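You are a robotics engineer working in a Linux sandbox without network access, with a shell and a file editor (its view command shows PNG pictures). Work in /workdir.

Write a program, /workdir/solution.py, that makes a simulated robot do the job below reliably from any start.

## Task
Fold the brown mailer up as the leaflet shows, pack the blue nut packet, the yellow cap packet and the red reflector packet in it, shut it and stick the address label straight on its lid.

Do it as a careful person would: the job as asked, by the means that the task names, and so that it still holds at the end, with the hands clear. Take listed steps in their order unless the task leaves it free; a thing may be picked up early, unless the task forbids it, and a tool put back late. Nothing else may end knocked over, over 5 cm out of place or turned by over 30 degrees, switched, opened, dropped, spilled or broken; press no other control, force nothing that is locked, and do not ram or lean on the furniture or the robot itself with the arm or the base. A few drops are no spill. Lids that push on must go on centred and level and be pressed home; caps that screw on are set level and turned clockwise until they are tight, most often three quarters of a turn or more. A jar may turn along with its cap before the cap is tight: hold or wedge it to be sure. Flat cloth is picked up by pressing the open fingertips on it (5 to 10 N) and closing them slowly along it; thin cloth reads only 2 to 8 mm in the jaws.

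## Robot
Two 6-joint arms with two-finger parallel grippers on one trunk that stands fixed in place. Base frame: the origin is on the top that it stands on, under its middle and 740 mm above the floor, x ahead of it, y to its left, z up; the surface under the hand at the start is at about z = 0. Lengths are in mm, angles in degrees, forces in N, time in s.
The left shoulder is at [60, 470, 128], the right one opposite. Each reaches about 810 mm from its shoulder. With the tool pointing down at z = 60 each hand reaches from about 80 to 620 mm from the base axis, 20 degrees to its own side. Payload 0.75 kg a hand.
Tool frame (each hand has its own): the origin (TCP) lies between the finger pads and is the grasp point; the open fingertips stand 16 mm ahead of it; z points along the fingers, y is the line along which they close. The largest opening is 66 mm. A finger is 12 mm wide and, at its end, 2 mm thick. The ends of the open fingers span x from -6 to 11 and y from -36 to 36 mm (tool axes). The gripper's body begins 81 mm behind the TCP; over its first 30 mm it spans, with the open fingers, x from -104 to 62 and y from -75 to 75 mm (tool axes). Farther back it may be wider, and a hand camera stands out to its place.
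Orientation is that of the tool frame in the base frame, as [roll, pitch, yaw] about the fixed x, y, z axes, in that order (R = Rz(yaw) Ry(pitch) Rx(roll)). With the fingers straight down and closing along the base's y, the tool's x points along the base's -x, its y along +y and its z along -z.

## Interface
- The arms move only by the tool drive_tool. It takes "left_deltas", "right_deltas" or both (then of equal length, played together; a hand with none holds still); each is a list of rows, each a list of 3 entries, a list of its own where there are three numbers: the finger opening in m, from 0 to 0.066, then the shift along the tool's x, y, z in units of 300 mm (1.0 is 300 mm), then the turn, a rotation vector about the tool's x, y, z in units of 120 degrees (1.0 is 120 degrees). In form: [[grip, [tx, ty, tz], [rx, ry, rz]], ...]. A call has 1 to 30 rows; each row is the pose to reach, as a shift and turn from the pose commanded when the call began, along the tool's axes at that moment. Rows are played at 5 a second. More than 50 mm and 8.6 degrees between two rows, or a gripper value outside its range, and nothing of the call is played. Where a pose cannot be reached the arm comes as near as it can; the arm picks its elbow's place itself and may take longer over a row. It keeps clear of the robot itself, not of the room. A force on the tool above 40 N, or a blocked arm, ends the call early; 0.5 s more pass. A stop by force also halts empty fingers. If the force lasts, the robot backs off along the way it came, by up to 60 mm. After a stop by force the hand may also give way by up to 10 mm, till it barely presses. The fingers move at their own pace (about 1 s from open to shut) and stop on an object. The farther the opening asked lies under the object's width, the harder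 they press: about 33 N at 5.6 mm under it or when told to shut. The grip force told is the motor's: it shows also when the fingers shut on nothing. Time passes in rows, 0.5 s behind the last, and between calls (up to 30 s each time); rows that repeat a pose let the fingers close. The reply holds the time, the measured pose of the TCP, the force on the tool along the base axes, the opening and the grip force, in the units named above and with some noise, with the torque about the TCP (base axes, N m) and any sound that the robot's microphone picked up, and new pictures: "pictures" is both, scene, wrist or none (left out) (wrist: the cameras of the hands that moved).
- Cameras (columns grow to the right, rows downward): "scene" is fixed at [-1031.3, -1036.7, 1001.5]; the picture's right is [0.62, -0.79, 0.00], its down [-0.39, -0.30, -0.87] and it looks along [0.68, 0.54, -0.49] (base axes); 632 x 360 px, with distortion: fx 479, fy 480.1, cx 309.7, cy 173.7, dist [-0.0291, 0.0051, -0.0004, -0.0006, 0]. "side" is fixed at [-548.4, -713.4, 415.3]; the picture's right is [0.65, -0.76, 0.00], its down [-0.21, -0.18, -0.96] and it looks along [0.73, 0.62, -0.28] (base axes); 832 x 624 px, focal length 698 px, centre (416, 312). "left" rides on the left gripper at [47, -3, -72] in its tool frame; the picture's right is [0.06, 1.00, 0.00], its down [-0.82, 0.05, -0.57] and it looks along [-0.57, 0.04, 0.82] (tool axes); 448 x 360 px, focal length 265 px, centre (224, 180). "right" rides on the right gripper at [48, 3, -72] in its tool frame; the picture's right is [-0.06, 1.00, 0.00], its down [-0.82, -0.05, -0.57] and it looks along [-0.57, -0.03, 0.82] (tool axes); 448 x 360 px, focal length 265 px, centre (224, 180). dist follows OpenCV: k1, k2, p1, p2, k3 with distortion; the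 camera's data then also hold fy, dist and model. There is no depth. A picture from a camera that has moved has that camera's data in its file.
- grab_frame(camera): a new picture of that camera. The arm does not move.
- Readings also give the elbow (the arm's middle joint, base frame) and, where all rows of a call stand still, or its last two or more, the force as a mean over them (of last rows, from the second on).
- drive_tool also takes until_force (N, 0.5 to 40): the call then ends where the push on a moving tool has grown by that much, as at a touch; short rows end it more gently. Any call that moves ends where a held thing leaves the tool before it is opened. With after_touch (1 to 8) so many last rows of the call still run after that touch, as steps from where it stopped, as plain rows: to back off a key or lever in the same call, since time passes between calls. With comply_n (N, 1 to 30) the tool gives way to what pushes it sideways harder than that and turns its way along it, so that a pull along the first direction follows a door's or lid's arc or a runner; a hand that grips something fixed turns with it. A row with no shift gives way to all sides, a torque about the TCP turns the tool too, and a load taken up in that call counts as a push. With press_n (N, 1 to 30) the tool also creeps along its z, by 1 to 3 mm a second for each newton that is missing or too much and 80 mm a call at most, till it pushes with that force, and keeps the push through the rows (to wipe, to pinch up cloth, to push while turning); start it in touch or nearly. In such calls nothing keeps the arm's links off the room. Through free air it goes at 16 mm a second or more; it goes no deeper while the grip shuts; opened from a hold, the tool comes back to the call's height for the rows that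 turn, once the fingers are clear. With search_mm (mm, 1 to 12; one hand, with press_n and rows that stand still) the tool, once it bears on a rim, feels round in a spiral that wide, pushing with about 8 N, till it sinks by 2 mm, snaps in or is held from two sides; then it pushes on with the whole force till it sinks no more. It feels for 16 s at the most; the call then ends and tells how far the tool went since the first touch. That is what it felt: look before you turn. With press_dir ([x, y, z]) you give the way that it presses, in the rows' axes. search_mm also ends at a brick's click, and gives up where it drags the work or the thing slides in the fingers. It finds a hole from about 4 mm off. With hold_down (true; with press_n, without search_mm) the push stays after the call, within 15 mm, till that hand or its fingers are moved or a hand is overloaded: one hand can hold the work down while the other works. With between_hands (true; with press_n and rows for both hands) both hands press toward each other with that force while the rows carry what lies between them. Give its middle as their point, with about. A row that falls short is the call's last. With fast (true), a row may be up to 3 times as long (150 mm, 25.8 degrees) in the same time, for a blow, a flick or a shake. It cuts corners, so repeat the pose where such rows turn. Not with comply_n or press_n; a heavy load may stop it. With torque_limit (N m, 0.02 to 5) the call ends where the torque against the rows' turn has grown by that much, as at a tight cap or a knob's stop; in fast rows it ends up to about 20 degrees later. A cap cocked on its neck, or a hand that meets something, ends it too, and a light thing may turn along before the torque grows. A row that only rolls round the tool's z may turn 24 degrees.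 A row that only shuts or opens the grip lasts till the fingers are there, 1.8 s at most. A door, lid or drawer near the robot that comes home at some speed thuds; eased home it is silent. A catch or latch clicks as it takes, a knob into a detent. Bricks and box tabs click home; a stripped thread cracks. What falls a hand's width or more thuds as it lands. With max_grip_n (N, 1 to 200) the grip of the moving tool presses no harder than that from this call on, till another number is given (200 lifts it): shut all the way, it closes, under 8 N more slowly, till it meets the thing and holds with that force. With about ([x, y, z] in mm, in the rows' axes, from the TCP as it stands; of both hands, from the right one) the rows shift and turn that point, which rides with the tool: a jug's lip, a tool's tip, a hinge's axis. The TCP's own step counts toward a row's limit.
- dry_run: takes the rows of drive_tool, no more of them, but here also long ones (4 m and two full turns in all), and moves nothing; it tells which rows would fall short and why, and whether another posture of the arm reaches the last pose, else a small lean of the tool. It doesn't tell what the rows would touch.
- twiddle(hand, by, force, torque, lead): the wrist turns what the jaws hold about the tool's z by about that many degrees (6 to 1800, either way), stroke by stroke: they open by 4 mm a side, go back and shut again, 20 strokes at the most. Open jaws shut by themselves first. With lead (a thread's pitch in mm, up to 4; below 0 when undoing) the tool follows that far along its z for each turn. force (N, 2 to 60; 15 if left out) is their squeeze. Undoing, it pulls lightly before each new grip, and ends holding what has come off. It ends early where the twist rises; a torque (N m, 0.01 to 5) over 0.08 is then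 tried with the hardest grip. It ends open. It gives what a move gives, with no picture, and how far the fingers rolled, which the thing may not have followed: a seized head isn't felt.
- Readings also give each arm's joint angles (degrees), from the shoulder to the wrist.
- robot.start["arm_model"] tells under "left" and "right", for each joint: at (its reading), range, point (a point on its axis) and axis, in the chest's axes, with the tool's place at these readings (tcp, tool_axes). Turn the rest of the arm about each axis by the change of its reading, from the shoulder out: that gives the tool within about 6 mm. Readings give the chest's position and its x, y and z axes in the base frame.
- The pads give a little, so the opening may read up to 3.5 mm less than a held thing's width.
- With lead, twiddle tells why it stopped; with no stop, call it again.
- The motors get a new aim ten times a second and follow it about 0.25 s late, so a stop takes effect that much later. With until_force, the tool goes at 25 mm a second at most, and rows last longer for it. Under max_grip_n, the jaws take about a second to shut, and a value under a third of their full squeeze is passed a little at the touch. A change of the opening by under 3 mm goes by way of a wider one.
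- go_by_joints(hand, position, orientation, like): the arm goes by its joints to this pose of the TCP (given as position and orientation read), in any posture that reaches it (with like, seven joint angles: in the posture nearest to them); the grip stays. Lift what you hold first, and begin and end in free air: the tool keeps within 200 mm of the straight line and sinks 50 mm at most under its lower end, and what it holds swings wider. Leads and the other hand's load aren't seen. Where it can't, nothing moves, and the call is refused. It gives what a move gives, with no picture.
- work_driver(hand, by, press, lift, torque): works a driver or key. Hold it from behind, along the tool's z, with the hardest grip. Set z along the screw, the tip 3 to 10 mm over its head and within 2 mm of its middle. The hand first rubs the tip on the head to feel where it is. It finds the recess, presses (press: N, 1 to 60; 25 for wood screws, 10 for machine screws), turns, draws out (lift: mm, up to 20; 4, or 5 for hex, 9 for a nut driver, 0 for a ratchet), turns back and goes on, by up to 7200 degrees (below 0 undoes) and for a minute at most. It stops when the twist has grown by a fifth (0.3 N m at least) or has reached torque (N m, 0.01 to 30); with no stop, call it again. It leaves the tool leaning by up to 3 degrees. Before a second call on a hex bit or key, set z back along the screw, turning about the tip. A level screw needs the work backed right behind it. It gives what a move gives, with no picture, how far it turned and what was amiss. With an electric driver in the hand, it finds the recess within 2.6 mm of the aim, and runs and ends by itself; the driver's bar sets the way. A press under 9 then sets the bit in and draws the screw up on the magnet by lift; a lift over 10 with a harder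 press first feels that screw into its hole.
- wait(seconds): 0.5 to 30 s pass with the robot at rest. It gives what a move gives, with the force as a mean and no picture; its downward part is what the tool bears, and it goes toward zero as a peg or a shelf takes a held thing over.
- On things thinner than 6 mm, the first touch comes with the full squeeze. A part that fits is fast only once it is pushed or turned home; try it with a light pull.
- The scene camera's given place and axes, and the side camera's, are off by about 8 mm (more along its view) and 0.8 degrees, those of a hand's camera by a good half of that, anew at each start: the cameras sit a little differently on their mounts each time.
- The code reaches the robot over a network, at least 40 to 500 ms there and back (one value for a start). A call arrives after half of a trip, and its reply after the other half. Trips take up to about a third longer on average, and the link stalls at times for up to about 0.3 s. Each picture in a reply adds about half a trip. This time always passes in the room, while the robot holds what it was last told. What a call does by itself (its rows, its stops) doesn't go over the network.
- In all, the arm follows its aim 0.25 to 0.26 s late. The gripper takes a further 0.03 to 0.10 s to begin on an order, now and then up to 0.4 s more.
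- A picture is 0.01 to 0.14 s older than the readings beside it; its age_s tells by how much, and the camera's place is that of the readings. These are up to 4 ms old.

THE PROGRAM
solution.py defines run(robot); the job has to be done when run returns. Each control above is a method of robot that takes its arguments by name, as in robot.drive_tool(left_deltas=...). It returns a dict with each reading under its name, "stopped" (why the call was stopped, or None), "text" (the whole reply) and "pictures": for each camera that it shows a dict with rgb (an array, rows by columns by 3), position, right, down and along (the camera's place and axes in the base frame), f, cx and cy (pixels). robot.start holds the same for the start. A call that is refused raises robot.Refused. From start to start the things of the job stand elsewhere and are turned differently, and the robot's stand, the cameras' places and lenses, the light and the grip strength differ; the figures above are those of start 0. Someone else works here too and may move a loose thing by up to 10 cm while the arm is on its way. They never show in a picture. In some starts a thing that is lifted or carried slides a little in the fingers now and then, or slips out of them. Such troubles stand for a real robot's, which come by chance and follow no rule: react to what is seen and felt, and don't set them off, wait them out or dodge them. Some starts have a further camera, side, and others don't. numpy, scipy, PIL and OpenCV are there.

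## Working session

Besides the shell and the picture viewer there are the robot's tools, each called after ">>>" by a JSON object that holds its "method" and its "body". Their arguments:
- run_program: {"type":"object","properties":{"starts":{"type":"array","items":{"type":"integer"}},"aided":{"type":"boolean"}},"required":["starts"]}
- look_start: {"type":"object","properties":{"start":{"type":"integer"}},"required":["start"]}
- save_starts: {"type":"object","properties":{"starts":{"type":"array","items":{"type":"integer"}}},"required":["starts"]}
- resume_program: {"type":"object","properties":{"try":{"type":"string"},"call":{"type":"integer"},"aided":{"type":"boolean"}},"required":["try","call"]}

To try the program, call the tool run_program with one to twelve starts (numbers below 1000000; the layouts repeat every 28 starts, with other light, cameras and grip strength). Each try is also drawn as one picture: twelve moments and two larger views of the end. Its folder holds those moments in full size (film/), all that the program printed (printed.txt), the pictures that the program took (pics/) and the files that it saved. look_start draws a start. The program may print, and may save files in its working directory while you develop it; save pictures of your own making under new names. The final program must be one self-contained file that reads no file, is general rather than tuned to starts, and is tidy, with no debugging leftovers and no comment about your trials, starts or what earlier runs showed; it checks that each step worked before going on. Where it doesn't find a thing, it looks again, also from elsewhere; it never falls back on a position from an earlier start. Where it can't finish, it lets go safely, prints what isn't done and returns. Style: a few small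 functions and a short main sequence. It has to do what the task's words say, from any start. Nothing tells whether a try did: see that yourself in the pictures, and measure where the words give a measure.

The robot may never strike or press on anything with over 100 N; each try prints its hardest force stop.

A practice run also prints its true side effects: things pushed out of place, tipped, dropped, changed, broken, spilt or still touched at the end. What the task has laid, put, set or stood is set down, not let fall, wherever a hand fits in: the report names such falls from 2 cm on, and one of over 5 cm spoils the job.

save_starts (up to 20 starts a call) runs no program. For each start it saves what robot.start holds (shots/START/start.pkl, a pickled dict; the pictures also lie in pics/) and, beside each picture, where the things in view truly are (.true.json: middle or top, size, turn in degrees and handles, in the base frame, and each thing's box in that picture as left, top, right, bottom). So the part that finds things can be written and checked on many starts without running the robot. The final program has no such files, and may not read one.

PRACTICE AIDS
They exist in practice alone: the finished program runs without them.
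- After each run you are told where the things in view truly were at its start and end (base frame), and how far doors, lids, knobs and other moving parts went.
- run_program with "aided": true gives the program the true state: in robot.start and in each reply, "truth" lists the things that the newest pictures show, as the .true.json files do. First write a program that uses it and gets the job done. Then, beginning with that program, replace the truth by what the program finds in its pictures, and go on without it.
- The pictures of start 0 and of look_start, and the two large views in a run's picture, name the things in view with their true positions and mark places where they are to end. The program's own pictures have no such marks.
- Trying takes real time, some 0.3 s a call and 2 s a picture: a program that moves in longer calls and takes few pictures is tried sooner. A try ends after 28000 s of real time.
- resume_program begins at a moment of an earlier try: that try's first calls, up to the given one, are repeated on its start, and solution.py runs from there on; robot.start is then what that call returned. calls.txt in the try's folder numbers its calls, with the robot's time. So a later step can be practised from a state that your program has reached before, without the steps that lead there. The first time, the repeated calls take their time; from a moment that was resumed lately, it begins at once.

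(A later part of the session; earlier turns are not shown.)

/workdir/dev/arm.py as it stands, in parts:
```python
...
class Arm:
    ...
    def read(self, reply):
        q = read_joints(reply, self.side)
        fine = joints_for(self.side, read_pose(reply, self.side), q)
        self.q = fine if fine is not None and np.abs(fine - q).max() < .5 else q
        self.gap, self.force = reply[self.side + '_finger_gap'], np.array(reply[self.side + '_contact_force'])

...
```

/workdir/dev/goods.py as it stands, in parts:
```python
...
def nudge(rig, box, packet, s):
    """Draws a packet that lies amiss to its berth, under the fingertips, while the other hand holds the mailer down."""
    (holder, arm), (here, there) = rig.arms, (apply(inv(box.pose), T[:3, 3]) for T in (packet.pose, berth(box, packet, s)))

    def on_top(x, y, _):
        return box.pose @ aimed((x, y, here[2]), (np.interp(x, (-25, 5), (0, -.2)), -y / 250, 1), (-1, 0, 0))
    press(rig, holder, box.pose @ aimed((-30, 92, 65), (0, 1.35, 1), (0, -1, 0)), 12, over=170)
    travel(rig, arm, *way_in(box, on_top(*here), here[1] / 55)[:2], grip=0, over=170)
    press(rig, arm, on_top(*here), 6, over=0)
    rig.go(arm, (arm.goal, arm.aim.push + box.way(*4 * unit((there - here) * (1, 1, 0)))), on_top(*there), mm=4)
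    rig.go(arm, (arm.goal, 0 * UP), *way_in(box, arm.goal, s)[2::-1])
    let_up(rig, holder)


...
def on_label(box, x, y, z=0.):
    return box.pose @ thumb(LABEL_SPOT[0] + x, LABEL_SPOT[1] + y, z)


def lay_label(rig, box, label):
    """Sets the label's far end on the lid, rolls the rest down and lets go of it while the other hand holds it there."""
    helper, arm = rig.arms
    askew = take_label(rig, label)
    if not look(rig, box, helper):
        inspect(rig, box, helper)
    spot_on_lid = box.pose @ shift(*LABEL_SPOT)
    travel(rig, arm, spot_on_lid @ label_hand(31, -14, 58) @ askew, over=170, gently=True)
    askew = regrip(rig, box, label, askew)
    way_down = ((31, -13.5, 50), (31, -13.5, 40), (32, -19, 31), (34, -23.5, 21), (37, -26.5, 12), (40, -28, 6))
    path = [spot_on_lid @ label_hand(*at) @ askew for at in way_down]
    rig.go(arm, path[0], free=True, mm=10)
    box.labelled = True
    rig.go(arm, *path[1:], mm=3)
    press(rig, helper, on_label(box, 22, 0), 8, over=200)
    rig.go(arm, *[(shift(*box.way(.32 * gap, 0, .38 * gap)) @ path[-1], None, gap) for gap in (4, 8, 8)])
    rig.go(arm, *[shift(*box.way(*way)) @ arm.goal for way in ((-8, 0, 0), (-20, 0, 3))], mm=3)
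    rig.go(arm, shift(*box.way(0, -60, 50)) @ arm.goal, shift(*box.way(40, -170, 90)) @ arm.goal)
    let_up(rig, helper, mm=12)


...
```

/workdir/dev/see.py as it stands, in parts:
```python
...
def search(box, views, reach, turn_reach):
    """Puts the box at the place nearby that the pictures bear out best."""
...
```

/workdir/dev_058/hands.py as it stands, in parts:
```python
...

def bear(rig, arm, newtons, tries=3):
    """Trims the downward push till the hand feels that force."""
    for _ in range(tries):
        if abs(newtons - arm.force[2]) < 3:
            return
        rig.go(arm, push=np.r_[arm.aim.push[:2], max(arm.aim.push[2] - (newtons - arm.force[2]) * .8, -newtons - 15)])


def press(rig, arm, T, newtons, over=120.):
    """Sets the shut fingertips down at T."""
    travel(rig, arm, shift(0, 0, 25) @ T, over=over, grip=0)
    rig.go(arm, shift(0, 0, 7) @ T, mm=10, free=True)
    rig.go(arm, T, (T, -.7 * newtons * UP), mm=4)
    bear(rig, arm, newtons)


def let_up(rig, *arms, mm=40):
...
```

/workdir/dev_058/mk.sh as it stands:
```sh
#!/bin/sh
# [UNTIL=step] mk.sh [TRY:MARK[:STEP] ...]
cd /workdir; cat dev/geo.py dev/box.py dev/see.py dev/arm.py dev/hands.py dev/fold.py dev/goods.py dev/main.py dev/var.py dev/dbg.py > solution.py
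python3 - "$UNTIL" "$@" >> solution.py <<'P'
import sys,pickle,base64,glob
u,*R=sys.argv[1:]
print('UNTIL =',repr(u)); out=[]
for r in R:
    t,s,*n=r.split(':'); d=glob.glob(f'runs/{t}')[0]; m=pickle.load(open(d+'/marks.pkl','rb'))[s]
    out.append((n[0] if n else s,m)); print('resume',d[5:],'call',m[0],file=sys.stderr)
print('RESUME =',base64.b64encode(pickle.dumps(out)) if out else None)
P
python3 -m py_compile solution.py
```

```bash
cd /workdir; ls runs/060_start155 runs/060_start155/film; ls runs/060_start155/pics | grep png | tail -42 | tr '\n' ' '; sed -n '418,470p' runs/060_start155/calls.txt | tr '\n' ';'; cat dev/mont.py
```

```text
runs/060_start155:
calls.txt
film
film.png
pics
printed.txt
solution.py

runs/060_start155/film:
00_0s.png
01_33s.png
02_87s.png
03_128s.png
04_177s.png
05_289s.png
06_405s.png
07_620s.png
08_730s.png
09_855s.png
10_1057s.png
11_1190s.png
350_left.png 350_right.png 352_left.png 352_right.png 356_right.png 377_left.png 377_right.png 379_left.png 379_right.png 383_left.png 403_left.png 403_right.png 405_left.png 405_right.png 409_left.png 425_left.png 425_right.png 442_left.png 442_right.png 449_left.png 449_right.png 456_left.png 456_right.png 458_right.png 460_right.png 467_left.png 471_left.png 497_left.png 506_left.png 506_right.png 521_left.png 528_left.png 528_right.png 543_left.png 548_left.png 548_right.png 563_left.png 568_left.png 568_right.png 583_left.png 588_left.png 588_right.png 418 904.1 s drive_tool;419 908.0 s drive_tool;420 913.9 s drive_tool;421 914.8 s drive_tool;422 916.2 s drive_tool;423 917.2 s drive_tool;424 918.1 s drive_tool;425 919.1 s drive_tool;426 920.3 s drive_tool;427 922.5 s drive_tool;428 925.1 s drive_tool;429 926.3 s drive_tool;430 928.9 s drive_tool;431 931.5 s drive_tool;432 934.0 s drive_tool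;433 936.6 s drive_tool;434 939.4 s drive_tool;435 942.8 s drive_tool;436 946.0 s drive_tool;437 949.3 s drive_tool;438 952.5 s drive_tool;439 955.3 s drive_tool;440 958.1 s drive_tool;441 963.0 s drive_tool;442 963.8 s drive_tool;443 965.6 s drive_tool;444 966.8 s drive_tool;445 969.0 s drive_tool;446 970.1 s drive_tool;447 973.1 s drive_tool;448 973.9 s drive_tool;449 976.7 s drive_tool;450 978.0 s drive_tool;451 978.8 s drive_tool;452 989.6 s drive_tool;453 992.4 s drive_tool;454 995.0 s drive_tool;455 997.6 s drive_tool;456 1000.2 s drive_tool;457 1002.9 s drive_tool;458 1006.2 s drive_tool;459 1009.4 s drive_tool;460 1012.8 s drive_tool;461 1016.0 s drive_tool;462 1018.8 s drive_tool;463 1021.5 s drive_tool;464 1026.5 s drive_tool;465 1027.3 s drive_tool;466 1029.1 s drive_tool;467 1030.6 s drive_tool;468 1033.4 s drive_tool;469 1034.2 s drive_tool;470 1036.2 s drive_tool;import sys,glob
from PIL import Image, ImageDraw
def mont(files,out,cols=3,scale=1.0,rot=False):
    ims=[Image.open(f).convert('RGB') for f in files]
    if rot: ims=[m.rotate(180) for m in ims]
    w=int(max(m.width for m in ims)*scale);h=int(max(m.height for m in ims)*scale)
    W=Image.new('RGB',(w*cols,h*((len(ims)+cols-1)//cols)))
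    for i,(m,f) in enumerate(zip(ims,files)):
        m=m.resize((int(m.width*scale),int(m.height*scale)),Image.LANCZOS)
        ImageDraw.Draw(m).text((3,3),f.split('/')[-1][:-4],fill=(255,255,0))
        W.paste(m,((i%cols)*w,(i//cols)*h))
    W.save(out)
if __name__=='__main__':
    a=sys.argv[1:]
    mont(a[3:],'/workdir/pics/m.png',int(a[0]),float(a[1]),a[2]=='r')
```

View /workdir/runs/060_start155/film.png

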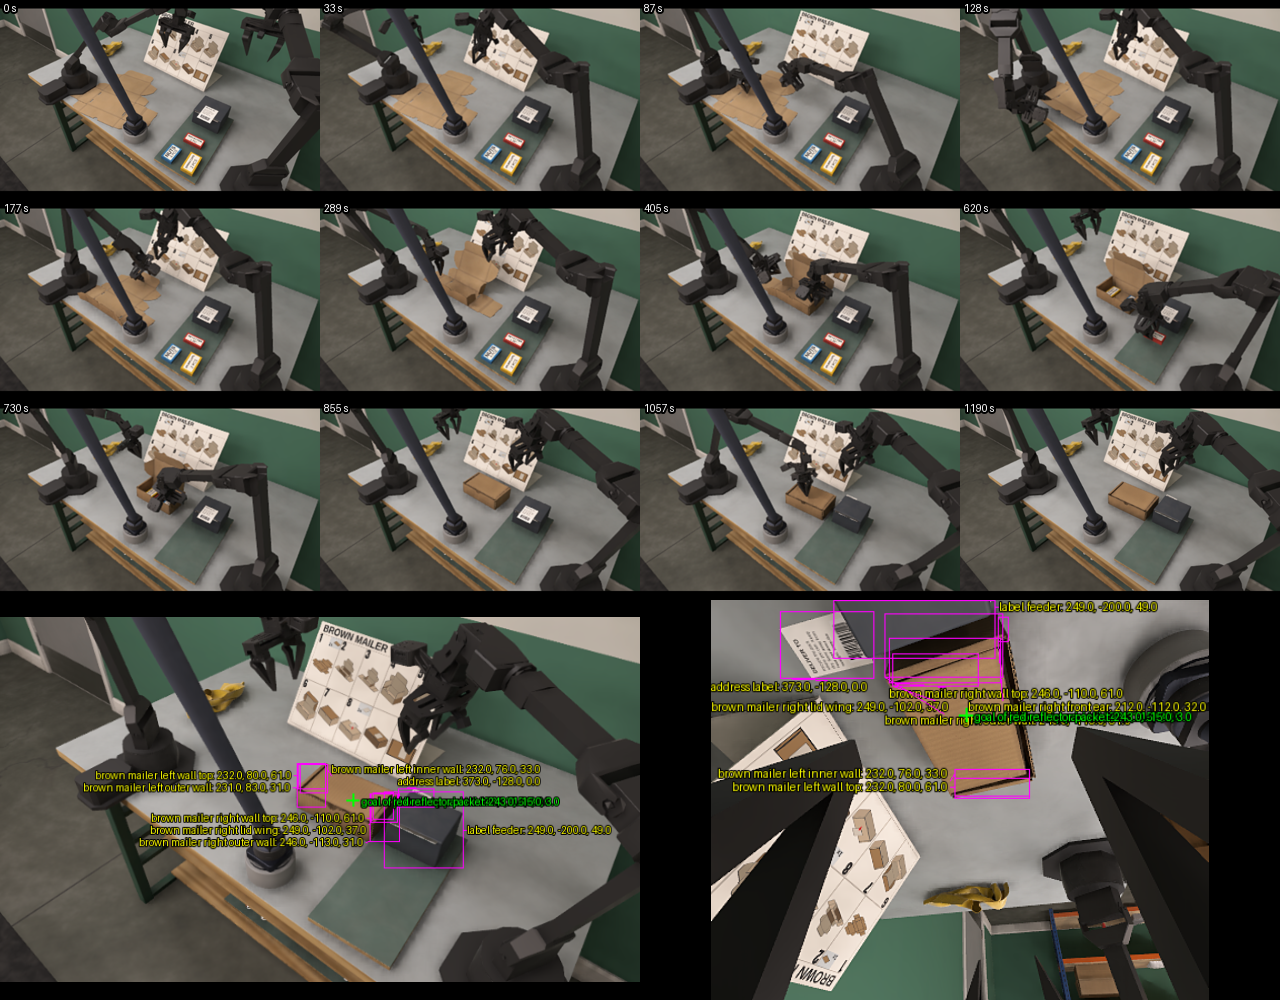

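```bash
cd /workdir; P=runs/060_start155/pics; python3 dev/mont.py 3 1 n $P/456_left.png $P/460_right.png $P/467_left.png $P/471_left.png $P/497_left.png $P/506_left.png $P/506_right.png $P/521_left.png $P/528_right.png; cat $P/471_left.json | head -c 600; echo; sed -n '395,430p' runs/060_start155/calls.txt | tr '\n' ';' | sed 's/ s drive_tool//g'
```

```text
{"position": [310.6, 110.2, 273.9], "right": [0.9804, 0.1302, -0.1479], "down": [0.1889, -0.834, 0.5184], "along": [-0.0559, -0.5361, -0.8423], "f": 264.7, "cx": 224.0, "cy": 180.0, "age_s": 0.018}
395 855.8;396 856.6;397 862.4;398 864.2;399 865.4;400 867.1;401 872.4;402 873.7;403 874.5;404 877.2;405 877.9;406 880.1;407 880.9;408 884.9;409 885.7;410 887.1;411 889.0;412 893.2;413 894.8;414 895.5;415 899.9;416 902.5;417 903.2;418 904.1;419 908.0;420 913.9;421 914.8;422 916.2;423 917.2;424 918.1;425 919.1;426 920.3;427 922.5;428 925.1;429 926.3;430 928.9;
```

View /workdir/pics/m.png

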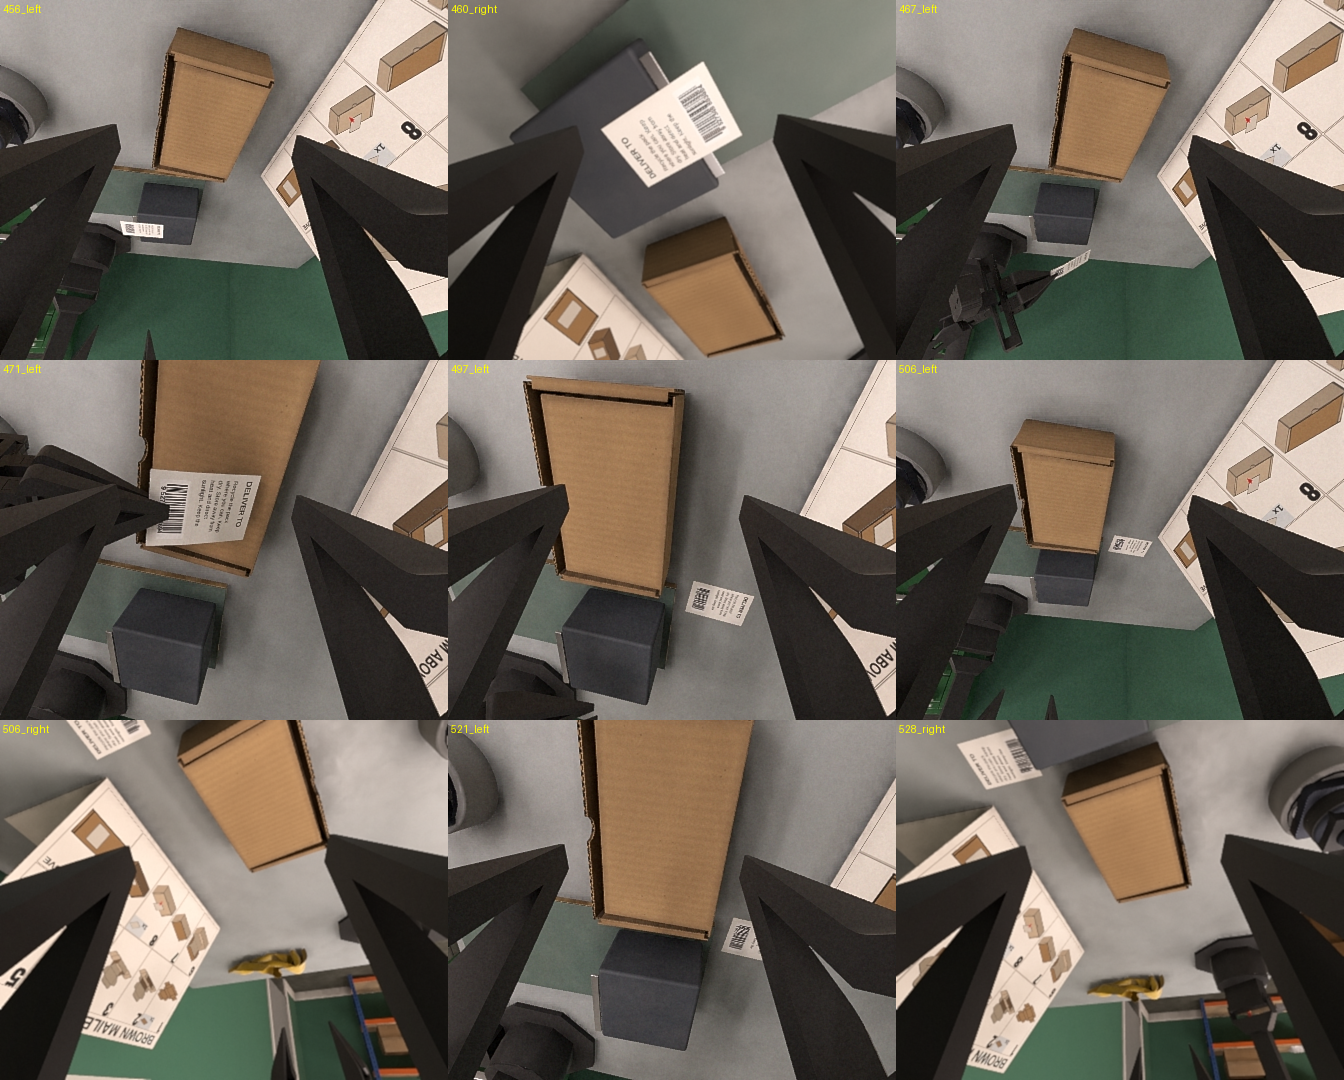

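```bash
cd /workdir; for s in 141 143 137; do diff <(sed 's/:[0-9]*//g; s/ [0-9.]*s / /' runs/058_start$s/log.txt) <(sed 's/:[0-9]*//g; s/ [0-9.]*s / /' runs/059_start$s/log.txt) | head -5 | cut -c1-180; done; for s in 153 154 155 156; do n=$(python3 - <<E
import re
L=[float(l.split()[1]) for l in open('runs/060_start$s/calls.txt') if l[0].isdigit()]
d=[round(b-a,1) for a,b in zip(L,L[1:])]
print(d[400:432] if $s==155 else d[-46:-14])
E
); echo $s $n; done; awk '/== label/{f=1} f' runs/059_start152/log.txt | cut -c1-190 | head -34
```

```text
1,22c1,22
< 2 travel<watch<tour t=7 box=[115 213 8]t0 L[111 117 261] e[-1 1 2] F[2 0 1] g=66.1 
< 3 watch<tour<survey t=8 box=[115 213 8]t0 L[111 116 260] e[-1 1 1] F[2 -2 1] g=66.1 
< 4 travel<watch<tour t=12 box=[115 213 8]t0 R[42 -196 269] e[-2 0 6] F[-1 -2 -1] g=66.1 
< 5 watch<tour<survey t=13 box=[115 213 8]t0 R[42 -195 267] e[-2 1 4] F[-2 -4 -2] g=66.1 
1,2c1,2
< 2 travel<watch<tour t=6 box=[120 162 18]t0 L[141 139 267] e[0 2 2] F[2 0 2] g=66.0 
< 3 watch<tour<survey t=7 box=[120 162 18]t0 L[141 139 267] e[0 2 2] F[0 0 1] g=66.0 
---
> 2 travel<watch<tour t=6 box=[120 162 18]t0 L[141 139 266] e[1 2 2] F[2 0 2] g=66.0 
2,22c2,22
< 3 watch<tour<survey t=8 box=[108 187 -37]t0 L[-13 181 266] e[0 2 2] F[0 0 1] g=65.9 
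< 4 travel<watch<tour t=12 box=[108 187 -37]t0 R[175 -115 268] e[-2 1 4] F[-1 -4 -2] g=65.9 
< 5 watch<tour<survey t=13 box=[108 187 -37]t0 R[175 -115 268] e[-2 1 5] F[0 -1 1] g=65.9 
< 6 travel<tour<survey t=19 box=[108 187 -37]t0 L[141 18 165] e[1 -2 3] F[-2 2 0] g=65.9 
153 [1.4, 0.7, 2.8, 0.7, 2.2, 0.8, 3.3, 0.8, 1.4, 2.0, 4.2, 1.6, 0.8, 4.3, 2.6, 0.8, 0.9, 4.0, 5.6, 0.9, 1.4, 1.0, 1.0, 0.7, 1.2, 2.2, 2.2, 1.2, 2.5, 2.6, 2.6, 2.6]
154 [5.2, 1.4, 0.8, 2.7, 0.8, 2.2, 0.8, 3.6, 0.8, 1.4, 2.0, 4.2, 1.5, 0.8, 4.4, 2.6, 0.8, 1.0, 4.0, 4.7, 1.0, 1.4, 1.0, 0.8, 1.2, 2.1, 2.2, 1.2, 2.6, 2.6, 2.5, 2.6]
155 [1.3, 0.8, 2.7, 0.7, 2.2, 0.8, 4.0, 0.8, 1.4, 1.9, 4.2, 1.6, 0.7, 4.4, 2.6, 0.7, 0.9, 3.9, 5.9, 0.9, 1.4, 1.0, 0.9, 1.0, 1.2, 2.2, 2.6, 1.2, 2.6, 2.6, 2.5, 2.6]
156 [3.0, 0.9, 2.4, 0.9, 2.8, 0.9, 3.9, 0.9, 1.6, 2.1, 4.3, 2.0, 0.9, 4.6, 2.7, 0.9, 1.1, 4.1, 6.0, 1.1, 1.6, 1.1, 1.1, 1.1, 1.4, 2.3, 2.3, 1.4, 2.7, 2.7, 2.8, 2.8]
== label 433
434 travel:838<peer<locate t=1134 box=[274 57 -1]t0 R[-77 -305 230] e[1 -2 1] F[2 3 1] g=66.0 
435 FOLLOW follow:1824<spot<locate add 0 [188.0 -102.0 87.0 84.0 0.0] err=[-32.0 80.0 0.0 -6.0] tilt 0
436 travel:838<peer<locate t=1138 box=[274 57 -1]t0 R[-111 -240 232] e[-1 -1 3] F[-1 -2 -2] g=66.0 
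437 FOLLOW follow:1824<spot<locate add 1.0 [219.2 -181.9 90.5 0.6 -0.0] err=[-0.8 0.1 3.5 0.6] tilt 0
438 travel:838<peer<take_label t=1142 box=[274 57 -1]t0 R[-63 -262 161] e[1 -1 0] F[0 0 2] g=66.0 
439 FOLLOW follow:1824<take_label<lay_label add 0.6617647058823529 [219.1 -182.5 90.4 0.6 -0.0] err=[-0.9 -0.5 3.4 0.6] tilt 0
440 travel:838<take_label<lay_label t=1147 box=[274 57 -1]t0 R[-120 -245 104] e[-1 -1 -2] F[-1 0 2] g=29.9 
441 take_label:1599<lay_label<stick_label t=1148 box=[274 57 -1]t0 R[-107 -243 100] e[0 0 -1] F[0 0 1] g=29.9 
442 take_label:1600<lay_label<stick_label t=1150 box=[274 57 -1]t0 R[-76 -241 90] e[0 0 -0] F[-2 0 1] g=29.9 
443 take_label:1601<lay_label<stick_label t=1153 box=[274 57 -1]t0 R[-75 -241 91] e[1 0 0] F[-2 0 5] g=0.3 
444 take_label:1602<lay_label<stick_label t=1157 box=[274 57 -1]t0 R[-64 -239 149] e[1 2 -1] F[0 0 -2] g=0.3 
445 take_label:1603<lay_label<stick_label t=1159 box=[274 57 -1]t0 R[-1 -239 169] e[-1 1 -1] F[0 0 -2] g=0.3 
446 LOOK lay_label:1633<stick_label l ok 256/0.99 0.2s err=[2.5 1.4 0.1] front=89(86) lid=90(96) Louter=95(90) Rwing=82(89)
447 travel:838<lay_label<stick_label t=1165 box=[274 57 -1]t0 R[-11 -17 119] e[-2 0 -0] F[0 0 1] g=0.3 
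448 travel:838<over_lid<regrip t=1168 box=[274 57 -1]t0 L[26 30 183] e[-1 0 0] F[0 0 2] g=66.0 
449 FOLLOW follow:1824<regrip<lay_label add 0.9117647058823529 [27.7 1.7 0.3 -0.3 -1.8] err=[2.5 1.4 -2.2 -0.4] tilt 36
450 lay_label:1640<stick_label t=1171 box=[274 57 -1]t0 R[-11 -18 112] e[-1 1 -0] F[0 1 1] g=0.3 
451 lay_label:1642<stick_label t=1175 box=[274 58 -1]t0 R[-21 -19 66] e[3 0 -2] F[-1 -1 3] g=0.3 
452 travel:838<press<lay_label t=1180 box=[274 58 -1]t0 L[26 -16 86] e[0 1 -0] F[1 0 1] g=0.0 
453 press:853<lay_label<stick_label t=1182 box=[274 58 -1]t0 L[27 -18 68] e[1 0 0] F[0 0 2] g=0.0 
454 press:854<lay_label<stick_label t=1184 box=[274 58 -1]t0 L[27 -18 64] e[1 0 3] F[0 2 15] g=0.0 
455 bear:847<press<lay_label t=1185 box=[274 58 -1]t0 L[27 -18 64] e[1 0 3] F[0 1 2] g=0.0 
456 bear:847<press<lay_label t=1187 box=[274 58 -1]t0 L[28 -18 64] e[1 -1 3] F[-1 -1 12] g=0.0 
457 bear:847<press<lay_label t=1188 box=[274 58 -1]t0 L[28 -18 65] e[1 0 3] F[-1 2 3] g=0.0 
458 lay_label:1644<stick_label t=1190 box=[273 58 -1]t0 R[-19 -19 68] e[2 1 -3] F[0 0 -2] g=8.8 
459 lay_label:1645<stick_label t=1192 box=[273 58 -1]t0 R[-40 -18 71] e[2 1 -4] F[1 0 -2] g=8.8 
460 lay_label:1646<stick_label t=1195 box=[273 58 -1]t0 R[-1 -187 163] e[0 2 -1] F[0 3 -0] g=8.8 
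461 let_up:859<lay_label<stick_label t=1197 box=[273 58 -1]t0 L[28 -18 72] e[1 -1 -1] F[-1 1 -2] g=0.0 
462 stick_label:1658 t=1200 box=[274 57 -1]t0 L[11 -18 70] e[-1 -1 -2] F[0 1 -2] g=0.0 
463 stick_label:1658 t=1203 box=[274 56 -1]t0 L[-3 -16 70] e[-1 -1 -2] F[1 0 -2] g=0.0 
464 stick_label:1658 t=1206 box=[274 56 -1]t0 L[-17 -17 69] e[-1 -1 -3] F[0 -1 -2] g=0.0 
465 stick_label:1658 t=1209 box=[274 56 -1]t0 L[-32 -17 70] e[-3 -2 -2] F[-1 0 -3] g=0.0 
466 stick_label:1658 t=1212 box=[274 56 -1]t0 L[-28 4 69] e[1 0 -3] F[0 -1 -2] g=0.0 
```

```bash
cd /workdir; for d in runs/057_* runs/058_* runs/059_*; do python3 - $d <<'E'
import sys,re
L=open(sys.argv[1]+'/log.txt').read().split('== label')
if len(L)>1:
    L=L[1].split('\n'); i=[k for k,l in enumerate(L) if re.search(r' (press|bear):\d+<(press<)?lay_label',l) and 'travel' not in l]
    if i:
        F=[re.search(r' L\[\S+ \S+ (\S+)\] e\[\S+ \S+ (\S+)\] F\[\S+ \S+ (\S+)\]',L[k]).groups() for k in i[1:]]
        R=[re.search(r'box=\[(\S+) (\S+) .*?R\[(\S+) \S+ (\S+)\] e\[(\S+) .*?F\[(.*?)\]',L[i[-1]+k]) for k in (1,2,3)]
        print(sys.argv[1][5:], 'z',F[0][0],'e',F[0][1],'F',' '.join(f[2] for f in F),'|',' | '.join(f'box {m[1]},{m[2]} X{m[3]} F[{m[6]}]' for m in R if m))
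E
done
```

```text
057_start124 z 65 e 4 F 14 3 11 6 | box 265,65 X-16 F[0 1 -1] | box 265,65 X-38 F[0 -6 -0] | box 265,65 X5 F[0 4 -0]
057_start125 z 64 e 3 F 13 5 14 -2 | box 259,58 X-11 F[0 1 -1] | box 241,60 X-10 F[0 -4 -1] | box 241,60 X31 F[0 3 -0]
057_start126 z 64 e 3 F 15 1 11 8 | box 275,53 X-20 F[0 -1 -2] | box 275,53 X-40 F[0 -1 -1] | box 275,53 X1 F[-1 3 -1]
057_start127 z 66 e 5 F 16 0 13 3 | box 280,59 X-25 F[-1 -1 -1] | box 280,59 X-45 F[0 -3 1] | box 280,59 X-6 F[0 3 0]
057_start128 z 64 e 3 F 12 8 | box 274,57 X-20 F[0 1 -2] | box 274,57 X-40 F[0 1 -2] | box 274,57 X-3 F[0 3 0]
057_start129 z 64 e 3 F 11 8 | box 272,60 X-22 F[0 3 -1] | box 272,60 X-41 F[1 -2 -2] | box 272,60 X-3 F[0 3 -1]
057_start130 z 65 e 4 F 15 5 | box 278,49 X-23 F[0 3 -1] | box 270,49 X-35 F[0 0 -2] | box 270,49 X7 F[1 3 -1]
057_start131 z 65 e 4 F 15 -0 13 6 | box 275,59 X-24 F[0 0 -1] | box 275,59 X-44 F[1 1 -2] | box 275,59 X-4 F[1 3 0]
057_start132 z 65 e 4 F 16 -1 14 2 | box 272,43 X-21 F[-1 1 -2] | box 268,43 X-36 F[0 -3 -0] | box 268,43 X4 F[0 3 0]
057_start134 z 64 e 3 F 11 | box 268,62 X-13 F[0 2 -1] | box 268,62 X-33 F[0 0 -1] | box 268,62 X2 F[-1 4 -0]
057_start135 z 65 e 4 F 14 4 7 | box 271,43 X-18 F[0 1 -1] | box 271,43 X-39 F[1 -2 -2] | box 271,43 X1 F[0 3 -0]
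058_start136 z 66 e 5 F 15 3 12 4 | box 276,50 X-23 F[0 0 -1] | box 276,50 X-43 F[0 0 -2] | box 276,50 X0 F[1 3 -1]
058_start137 z 65 e 3 F 15 3 9 | box 269,54 X-16 F[-1 0 -1] | box 269,54 X-37 F[0 -1 -2] | box 269,54 X3 F[0 4 -1]
058_start138 z 64 e 3 F 14 5 6 | box 274,56 X-19 F[0 2 -3] | box 274,56 X-38 F[0 2 -1] | box 274,56 X5 F[0 4 -0]
058_start139 z 64 e 3 F 14 -1 16 2 | box 274,59 X-22 F[0 -1 -2] | box 268,57 X-35 F[0 1 -2] | box 268,57 X8 F[0 4 -0]
058_start140 z 64 e 3 F 15 1 13 5 | box 278,50 X-22 F[0 1 -0] | box 278,50 X-41 F[0 3 -2] | box 278,50 X-1 F[0 4 0]
058_start141 z 64 e 3 F 13 5 | box 276,56 X-25 F[0 0 -2] | box 276,56 X-45 F[0 3 -1] | box 276,56 X-3 F[0 3 0]
058_start142 z 64 e 3 F 16 -0 13 5 | box 272,55 X-16 F[0 1 -2] | box 272,55 X-37 F[0 2 -2] | box 272,55 X5 F[0 2 1]
058_start143 z 64 e 3 F 17 2 14 1 | box 269,48 X-21 F[-2 0 -1] | box 249,47 X-18 F[1 0 -2] | box 247,47 X41 F[0 3 0]
058_start144 z 66 e 4 F 14 3 10 | box 268,50 X-19 F[0 -1 -2] | box 268,50 X-39 F[0 -2 -2] | box 268,50 X3 F[0 3 1]
058_start145 z 63 e 2 F 14 2 10 | box 268,58 X-16 F[0 2 -2] | box 268,58 X-37 F[-1 3 -2] | box 268,58 X5 F[0 3 -0]
058_start146 z 65 e 4 F 14 -0 13 7 | box 279,55 X-24 F[0 0 -2] | box 279,55 X-43 F[0 2 -2] | box 279,55 X-5 F[0 4 -1]
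058_start147 z 64 e 3 F 12 5 | box 271,48 X-20 F[0 -1 -3] | box 271,48 X-40 F[0 0 -2] | box 271,48 X1 F[0 3 0]
059_start137 z 64 e 3 F 13 2 12 6 | box 270,61 X-15 F[-1 0 -2] | box 270,61 X-34 F[1 0 -2] | box 270,61 X3 F[0 4 0]
059_start141 z 63 e 2 F 14 3 10 | box 277,57 X-26 F[0 0 -1] | box 277,57 X-46 F[0 0 -2] | box 277,57 X-6 F[0 2 -0]
059_start143 z 65 e 4 F 11 7 | box 277,55 X-20 F[0 0 -1] | box 277,55 X-40 F[0 -1 -2] | box 277,55 X1 F[0 3 0]
059_start148 z 63 e 2 F 10 | box 275,57 X-21 F[-1 1 -2] | box 275,57 X-42 F[1 0 -2] | box 275,57 X-1 F[0 4 -1]
059_start149 z 64 e 3 F 12 4 12 5 | box 274,61 X-19 F[0 -1 -1] | box 274,61 X-39 F[0 0 -2] | box 274,61 X-1 F[0 3 -0]
059_start150 z 62 e 1 F 11 8 | box 275,59 X-20 F[0 2 -3] | box 275,59 X-41 F[0 0 -2] | box 275,59 X5 F[-1 3 0]
059_start151 z 65 e 4 F 15 0 15 0 | box 274,53 X-17 F[-1 1 -1] | box 263,52 X-24 F[1 2 -2] | box 263,52 X20 F[-1 3 -0]
059_start152 z 64 e 3 F 15 2 12 3 | box 273,58 X-19 F[0 0 -2] | box 273,58 X-40 F[1 0 -2] | box 273,58 X-1 F[0 3 -0]
```

```bash
cd /workdir; python3 - <<'E'
p='dev/hands.py'; s=open(p).read()
s=s.replace('''def bear(rig, arm, newtons, tries=3):
    """Trims the downward push till the hand feels that force."""
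    for _ in range(tries):
        if abs(newtons - arm.force[2]) < 3:
''','''def bear(rig, arm, newtons, tries=3, excess=3):
    """Trims the downward push till the hand feels that force, or more by up to excess."""
    for _ in range(tries):
        if -3 < arm.force[2] - newtons < excess:
''')
s=s.replace('def press(rig, arm, T, newtons, over=120.):','def press(rig, arm, T, newtons, over=120., excess=3):')
s=s.replace('''mm=4)
    bear(rig, arm, newtons)
''','''mm=4)
    bear(rig, arm, newtons, excess=excess)
''')
open(p,'w').write(s)
p='dev/goods.py'; s=open(p).read()
s=s.replace("press(rig, helper, on_label(box, 22, 0), 8, over=200)","press(rig, helper, on_label(box, 22, 0), 11, over=200, excess=14)")
s=s.replace("(0, -1, 0)), 12, over=170)","(0, -1, 0)), 12, over=170, excess=12)")
s=s.replace("((-8, 0, 0), (-20, 0, 3))","((-8, 0, 0), (-24, 0, 3))")
open(p,'w').write(s)
E
sh dev/mk.sh && python3 dev/dry.py 0,5,17 lay_label 2>&1 | grep -v "[lr]own=-[0-9@]*$" | tail -12 | cut -c1-200; cat dev/dryx.py; sed -n 1,40p dev/chk.py | cut -c1-220
```

```text
take_label:1602<lay_label:1633<stick_label:1656 R:f+/feeder=9@0 R:f-/feeder=8@5
take_label:1603<lay_label:1633<stick_label:1656 R:f-/feeder=8@5 R:f+/feeder=9@5
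calls 378 sim s 844 pics 101
def _spot(thing,view,level):
    t=S.TRUTH[thing.name]; thing.put(S.shift(*t['centre'][:2],level)@S.turn('z',t['yaw']+(90 if 'label' in thing.name else 0))); return True
S.spot=_spot; S.follow=lambda *a:True; S.track=lambda *a:True
if os.environ.get('Q'):
    _sw=S.__dict__.setdefault('_sw',S.swing)
    def swing(arm,A,B):
        if S.joints_for(arm.side,A,arm.q) is None: print('Q',arm.q.round(),A[:3,3].round())
        return _sw(arm,A,B)
    S.swing=swing
S.slid=lambda *a:float(os.environ.get('SLID',0))
if os.environ.get('RETAKE'):
    _pk=S.__dict__.setdefault('_pk',S.pack)
    def pack(rig,box,p,s):
        _pk(rig,box,p,s); p.put(S.shift(*box.way(-14,0,0))@S.berth(box,p,s)); S.nudge(rig,box,p,s); S.inspect(rig,box)
    S.pack=pack
import numpy as np, cv2
from scipy.spatial import ConvexHull
from itertools import product
for f in ('geo','box','see','arm'): exec(open(f'/workdir/dev/{f}.py').read())
class Hull:
    def __init__(s, pts):
        pts=np.array(pts,float); h=ConvexHull(pts); s.v=pts[h.vertices]; s.eq=np.unique(h.equations.round(4),axis=0)
        s.faces=[]
        P=[]
        for e in s.eq:
            f=s.v[np.abs(s.v@e[:3]+e[3])<.1]
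            if len(f)<3: continue
            c=f.mean(0); a=unit(f[0]-c); b=np.cross(e[:3],a); f=f[np.argsort(np.arctan2((f-c)@b,(f-c)@a))]; s.faces.append(f)
            for p,q in zip(f,np.roll(f,1,0)):
                P+=list(np.linspace(p,q,int(np.linalg.norm(p-q)/5)+2))
        s.p=np.unique(np.round(P,1),axis=0); s.c=s.v.mean(0); s.r=np.linalg.norm(s.v-s.c,axis=1).max()
def cube(x,y,z): return Hull(list(product(x,y,z)))
def cyl(r,z0,z1): return Hull([(r*np.cos(a),r*np.sin(a),z) for a in np.arange(12)*np.pi/6 for z in (z0,z1)])
FING=Hull([(x,y,16.3) for x in(-1.5,8.3) for y in(0,2)]+[(x,y,-39) for x in(-23,30) for y in(4.3,30)]+[(x,y,-81) for x in(-23,30) for y in(7,26)])
HANDP={'rail':cube((-30,30),(-73,73),(-100,-81)),'motor':cube((-28,28),(-38,38),(-215,-100)),'bracket':cube((-108,-28),(-25,25),(-133,-90)),'cam':cube((38,62),(-24,24),(-95,-65))}
FORE=cyl(27,0,300); UPPER=cyl(32,0,306)
WORLD={'foot':(cyl(50,0,45),shift(-10,0,0)),'block':(cyl(38,45,115),shift(-10,0,0)),'bar':(cyl(22,0,500),shift(-10,0,110)@turn('y',-17.5)),
 'lbase':(cyl(75,0,165),shift(60,470,0)),'lbase2':(cube((-150,160),(-95,95),(6,14)),shift(60,470,0)),'lbox':(cube((-200,-70),(-55,55),(6,65)),shift(60,470,0)),'rbase':(cyl(75,0,165),shift(60,-470,0)),
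 'leaflet':(Hull([(x,y,z) for y in(-100,400) for x,z in((400,0),(593,265),(593,0))]),np.eye(4)),
 'board':(cube((-40,360),(-320,-73),(0,12)),np.eye(4)),'feeder':(cube((185,345),(-300,-105),(0,87)),np.eye(4))}
PH={n:Hull([(x,y,z) for x,y in p[3] for z in(0,3)]) for n,p in PANELS.items()}
def hand_parts(T,g,side=None,near=None):
    d={k:(h,T) for k,h in HANDP.items()}
    d['f+']=(FING,T@shift(0,g/2,0)); d['f-']=(FING,T@np.diag([1,-1,1,1.])@shift(0,g/2,0))
    q=joints_for(side,T,near) if side else None
    if q is not None:
        F=links(side,q); d['fore']=(FORE,F[3]); d['upper']=(UPPER,F[1]@turn('y',11.2))
    return d,q
def box_parts(B,ang): return {n:(PH[n],B@F) for n,F in panel_frames(ang).items()}
def dist(a,b):
    (h,T),(k,U)=a,b
    d=np.linalg.norm(apply(T,h.c)-apply(U,k.c))-h.r-k.r
    if d>40: return d
    M=inv(U)@T
    return min((apply(M,h.p)@k.eq[:,:3].T+k.eq[:,3]).max(1).min(),(apply(inv(M),k.p)@h.eq[:,:3].T+h.eq[:,3]).max(1).min())
```

```bash
cd /workdir && cat dev/{geo,box,see,arm,hands,fold,goods,main}.py > solution.py && python3 -m py_compile solution.py && wc solution.py && diff final_060.py solution.py
```

```text
 1750 10717 80454 solution.py
839,840c839,840
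< def bear(rig, arm, newtons, tries=3):
<     """Trims the downward push till the hand feels that force."""
---
> def bear(rig, arm, newtons, tries=3, excess=3):
>     """Trims the downward push till the hand feels that force, or more by up to excess."""
842c842
<         if abs(newtons - arm.force[2]) < 3:
---
>         if -3 < arm.force[2] - newtons < excess:
847c847
< def press(rig, arm, T, newtons, over=120.):
---
> def press(rig, arm, T, newtons, over=120., excess=3):
852c852
<     bear(rig, arm, newtons)
---
>     bear(rig, arm, newtons, excess=excess)
1563c1563
<     press(rig, holder, box.pose @ aimed((-30, 92, 65), (0, 1.35, 1), (0, -1, 0)), 12, over=170)
---
>     press(rig, holder, box.pose @ aimed((-30, 92, 65), (0, 1.35, 1), (0, -1, 0)), 12, over=170, excess=12)
1644c1644
<     press(rig, helper, on_label(box, 22, 0), 8, over=200)
---
>     press(rig, helper, on_label(box, 22, 0), 11, over=200, excess=14)
1646c1646
<     rig.go(arm, *[shift(*box.way(*way)) @ arm.goal for way in ((-8, 0, 0), (-20, 0, 3))], mm=3)
---
>     rig.go(arm, *[shift(*box.way(*way)) @ arm.goal for way in ((-8, 0, 0), (-24, 0, 3))], mm=3)
```

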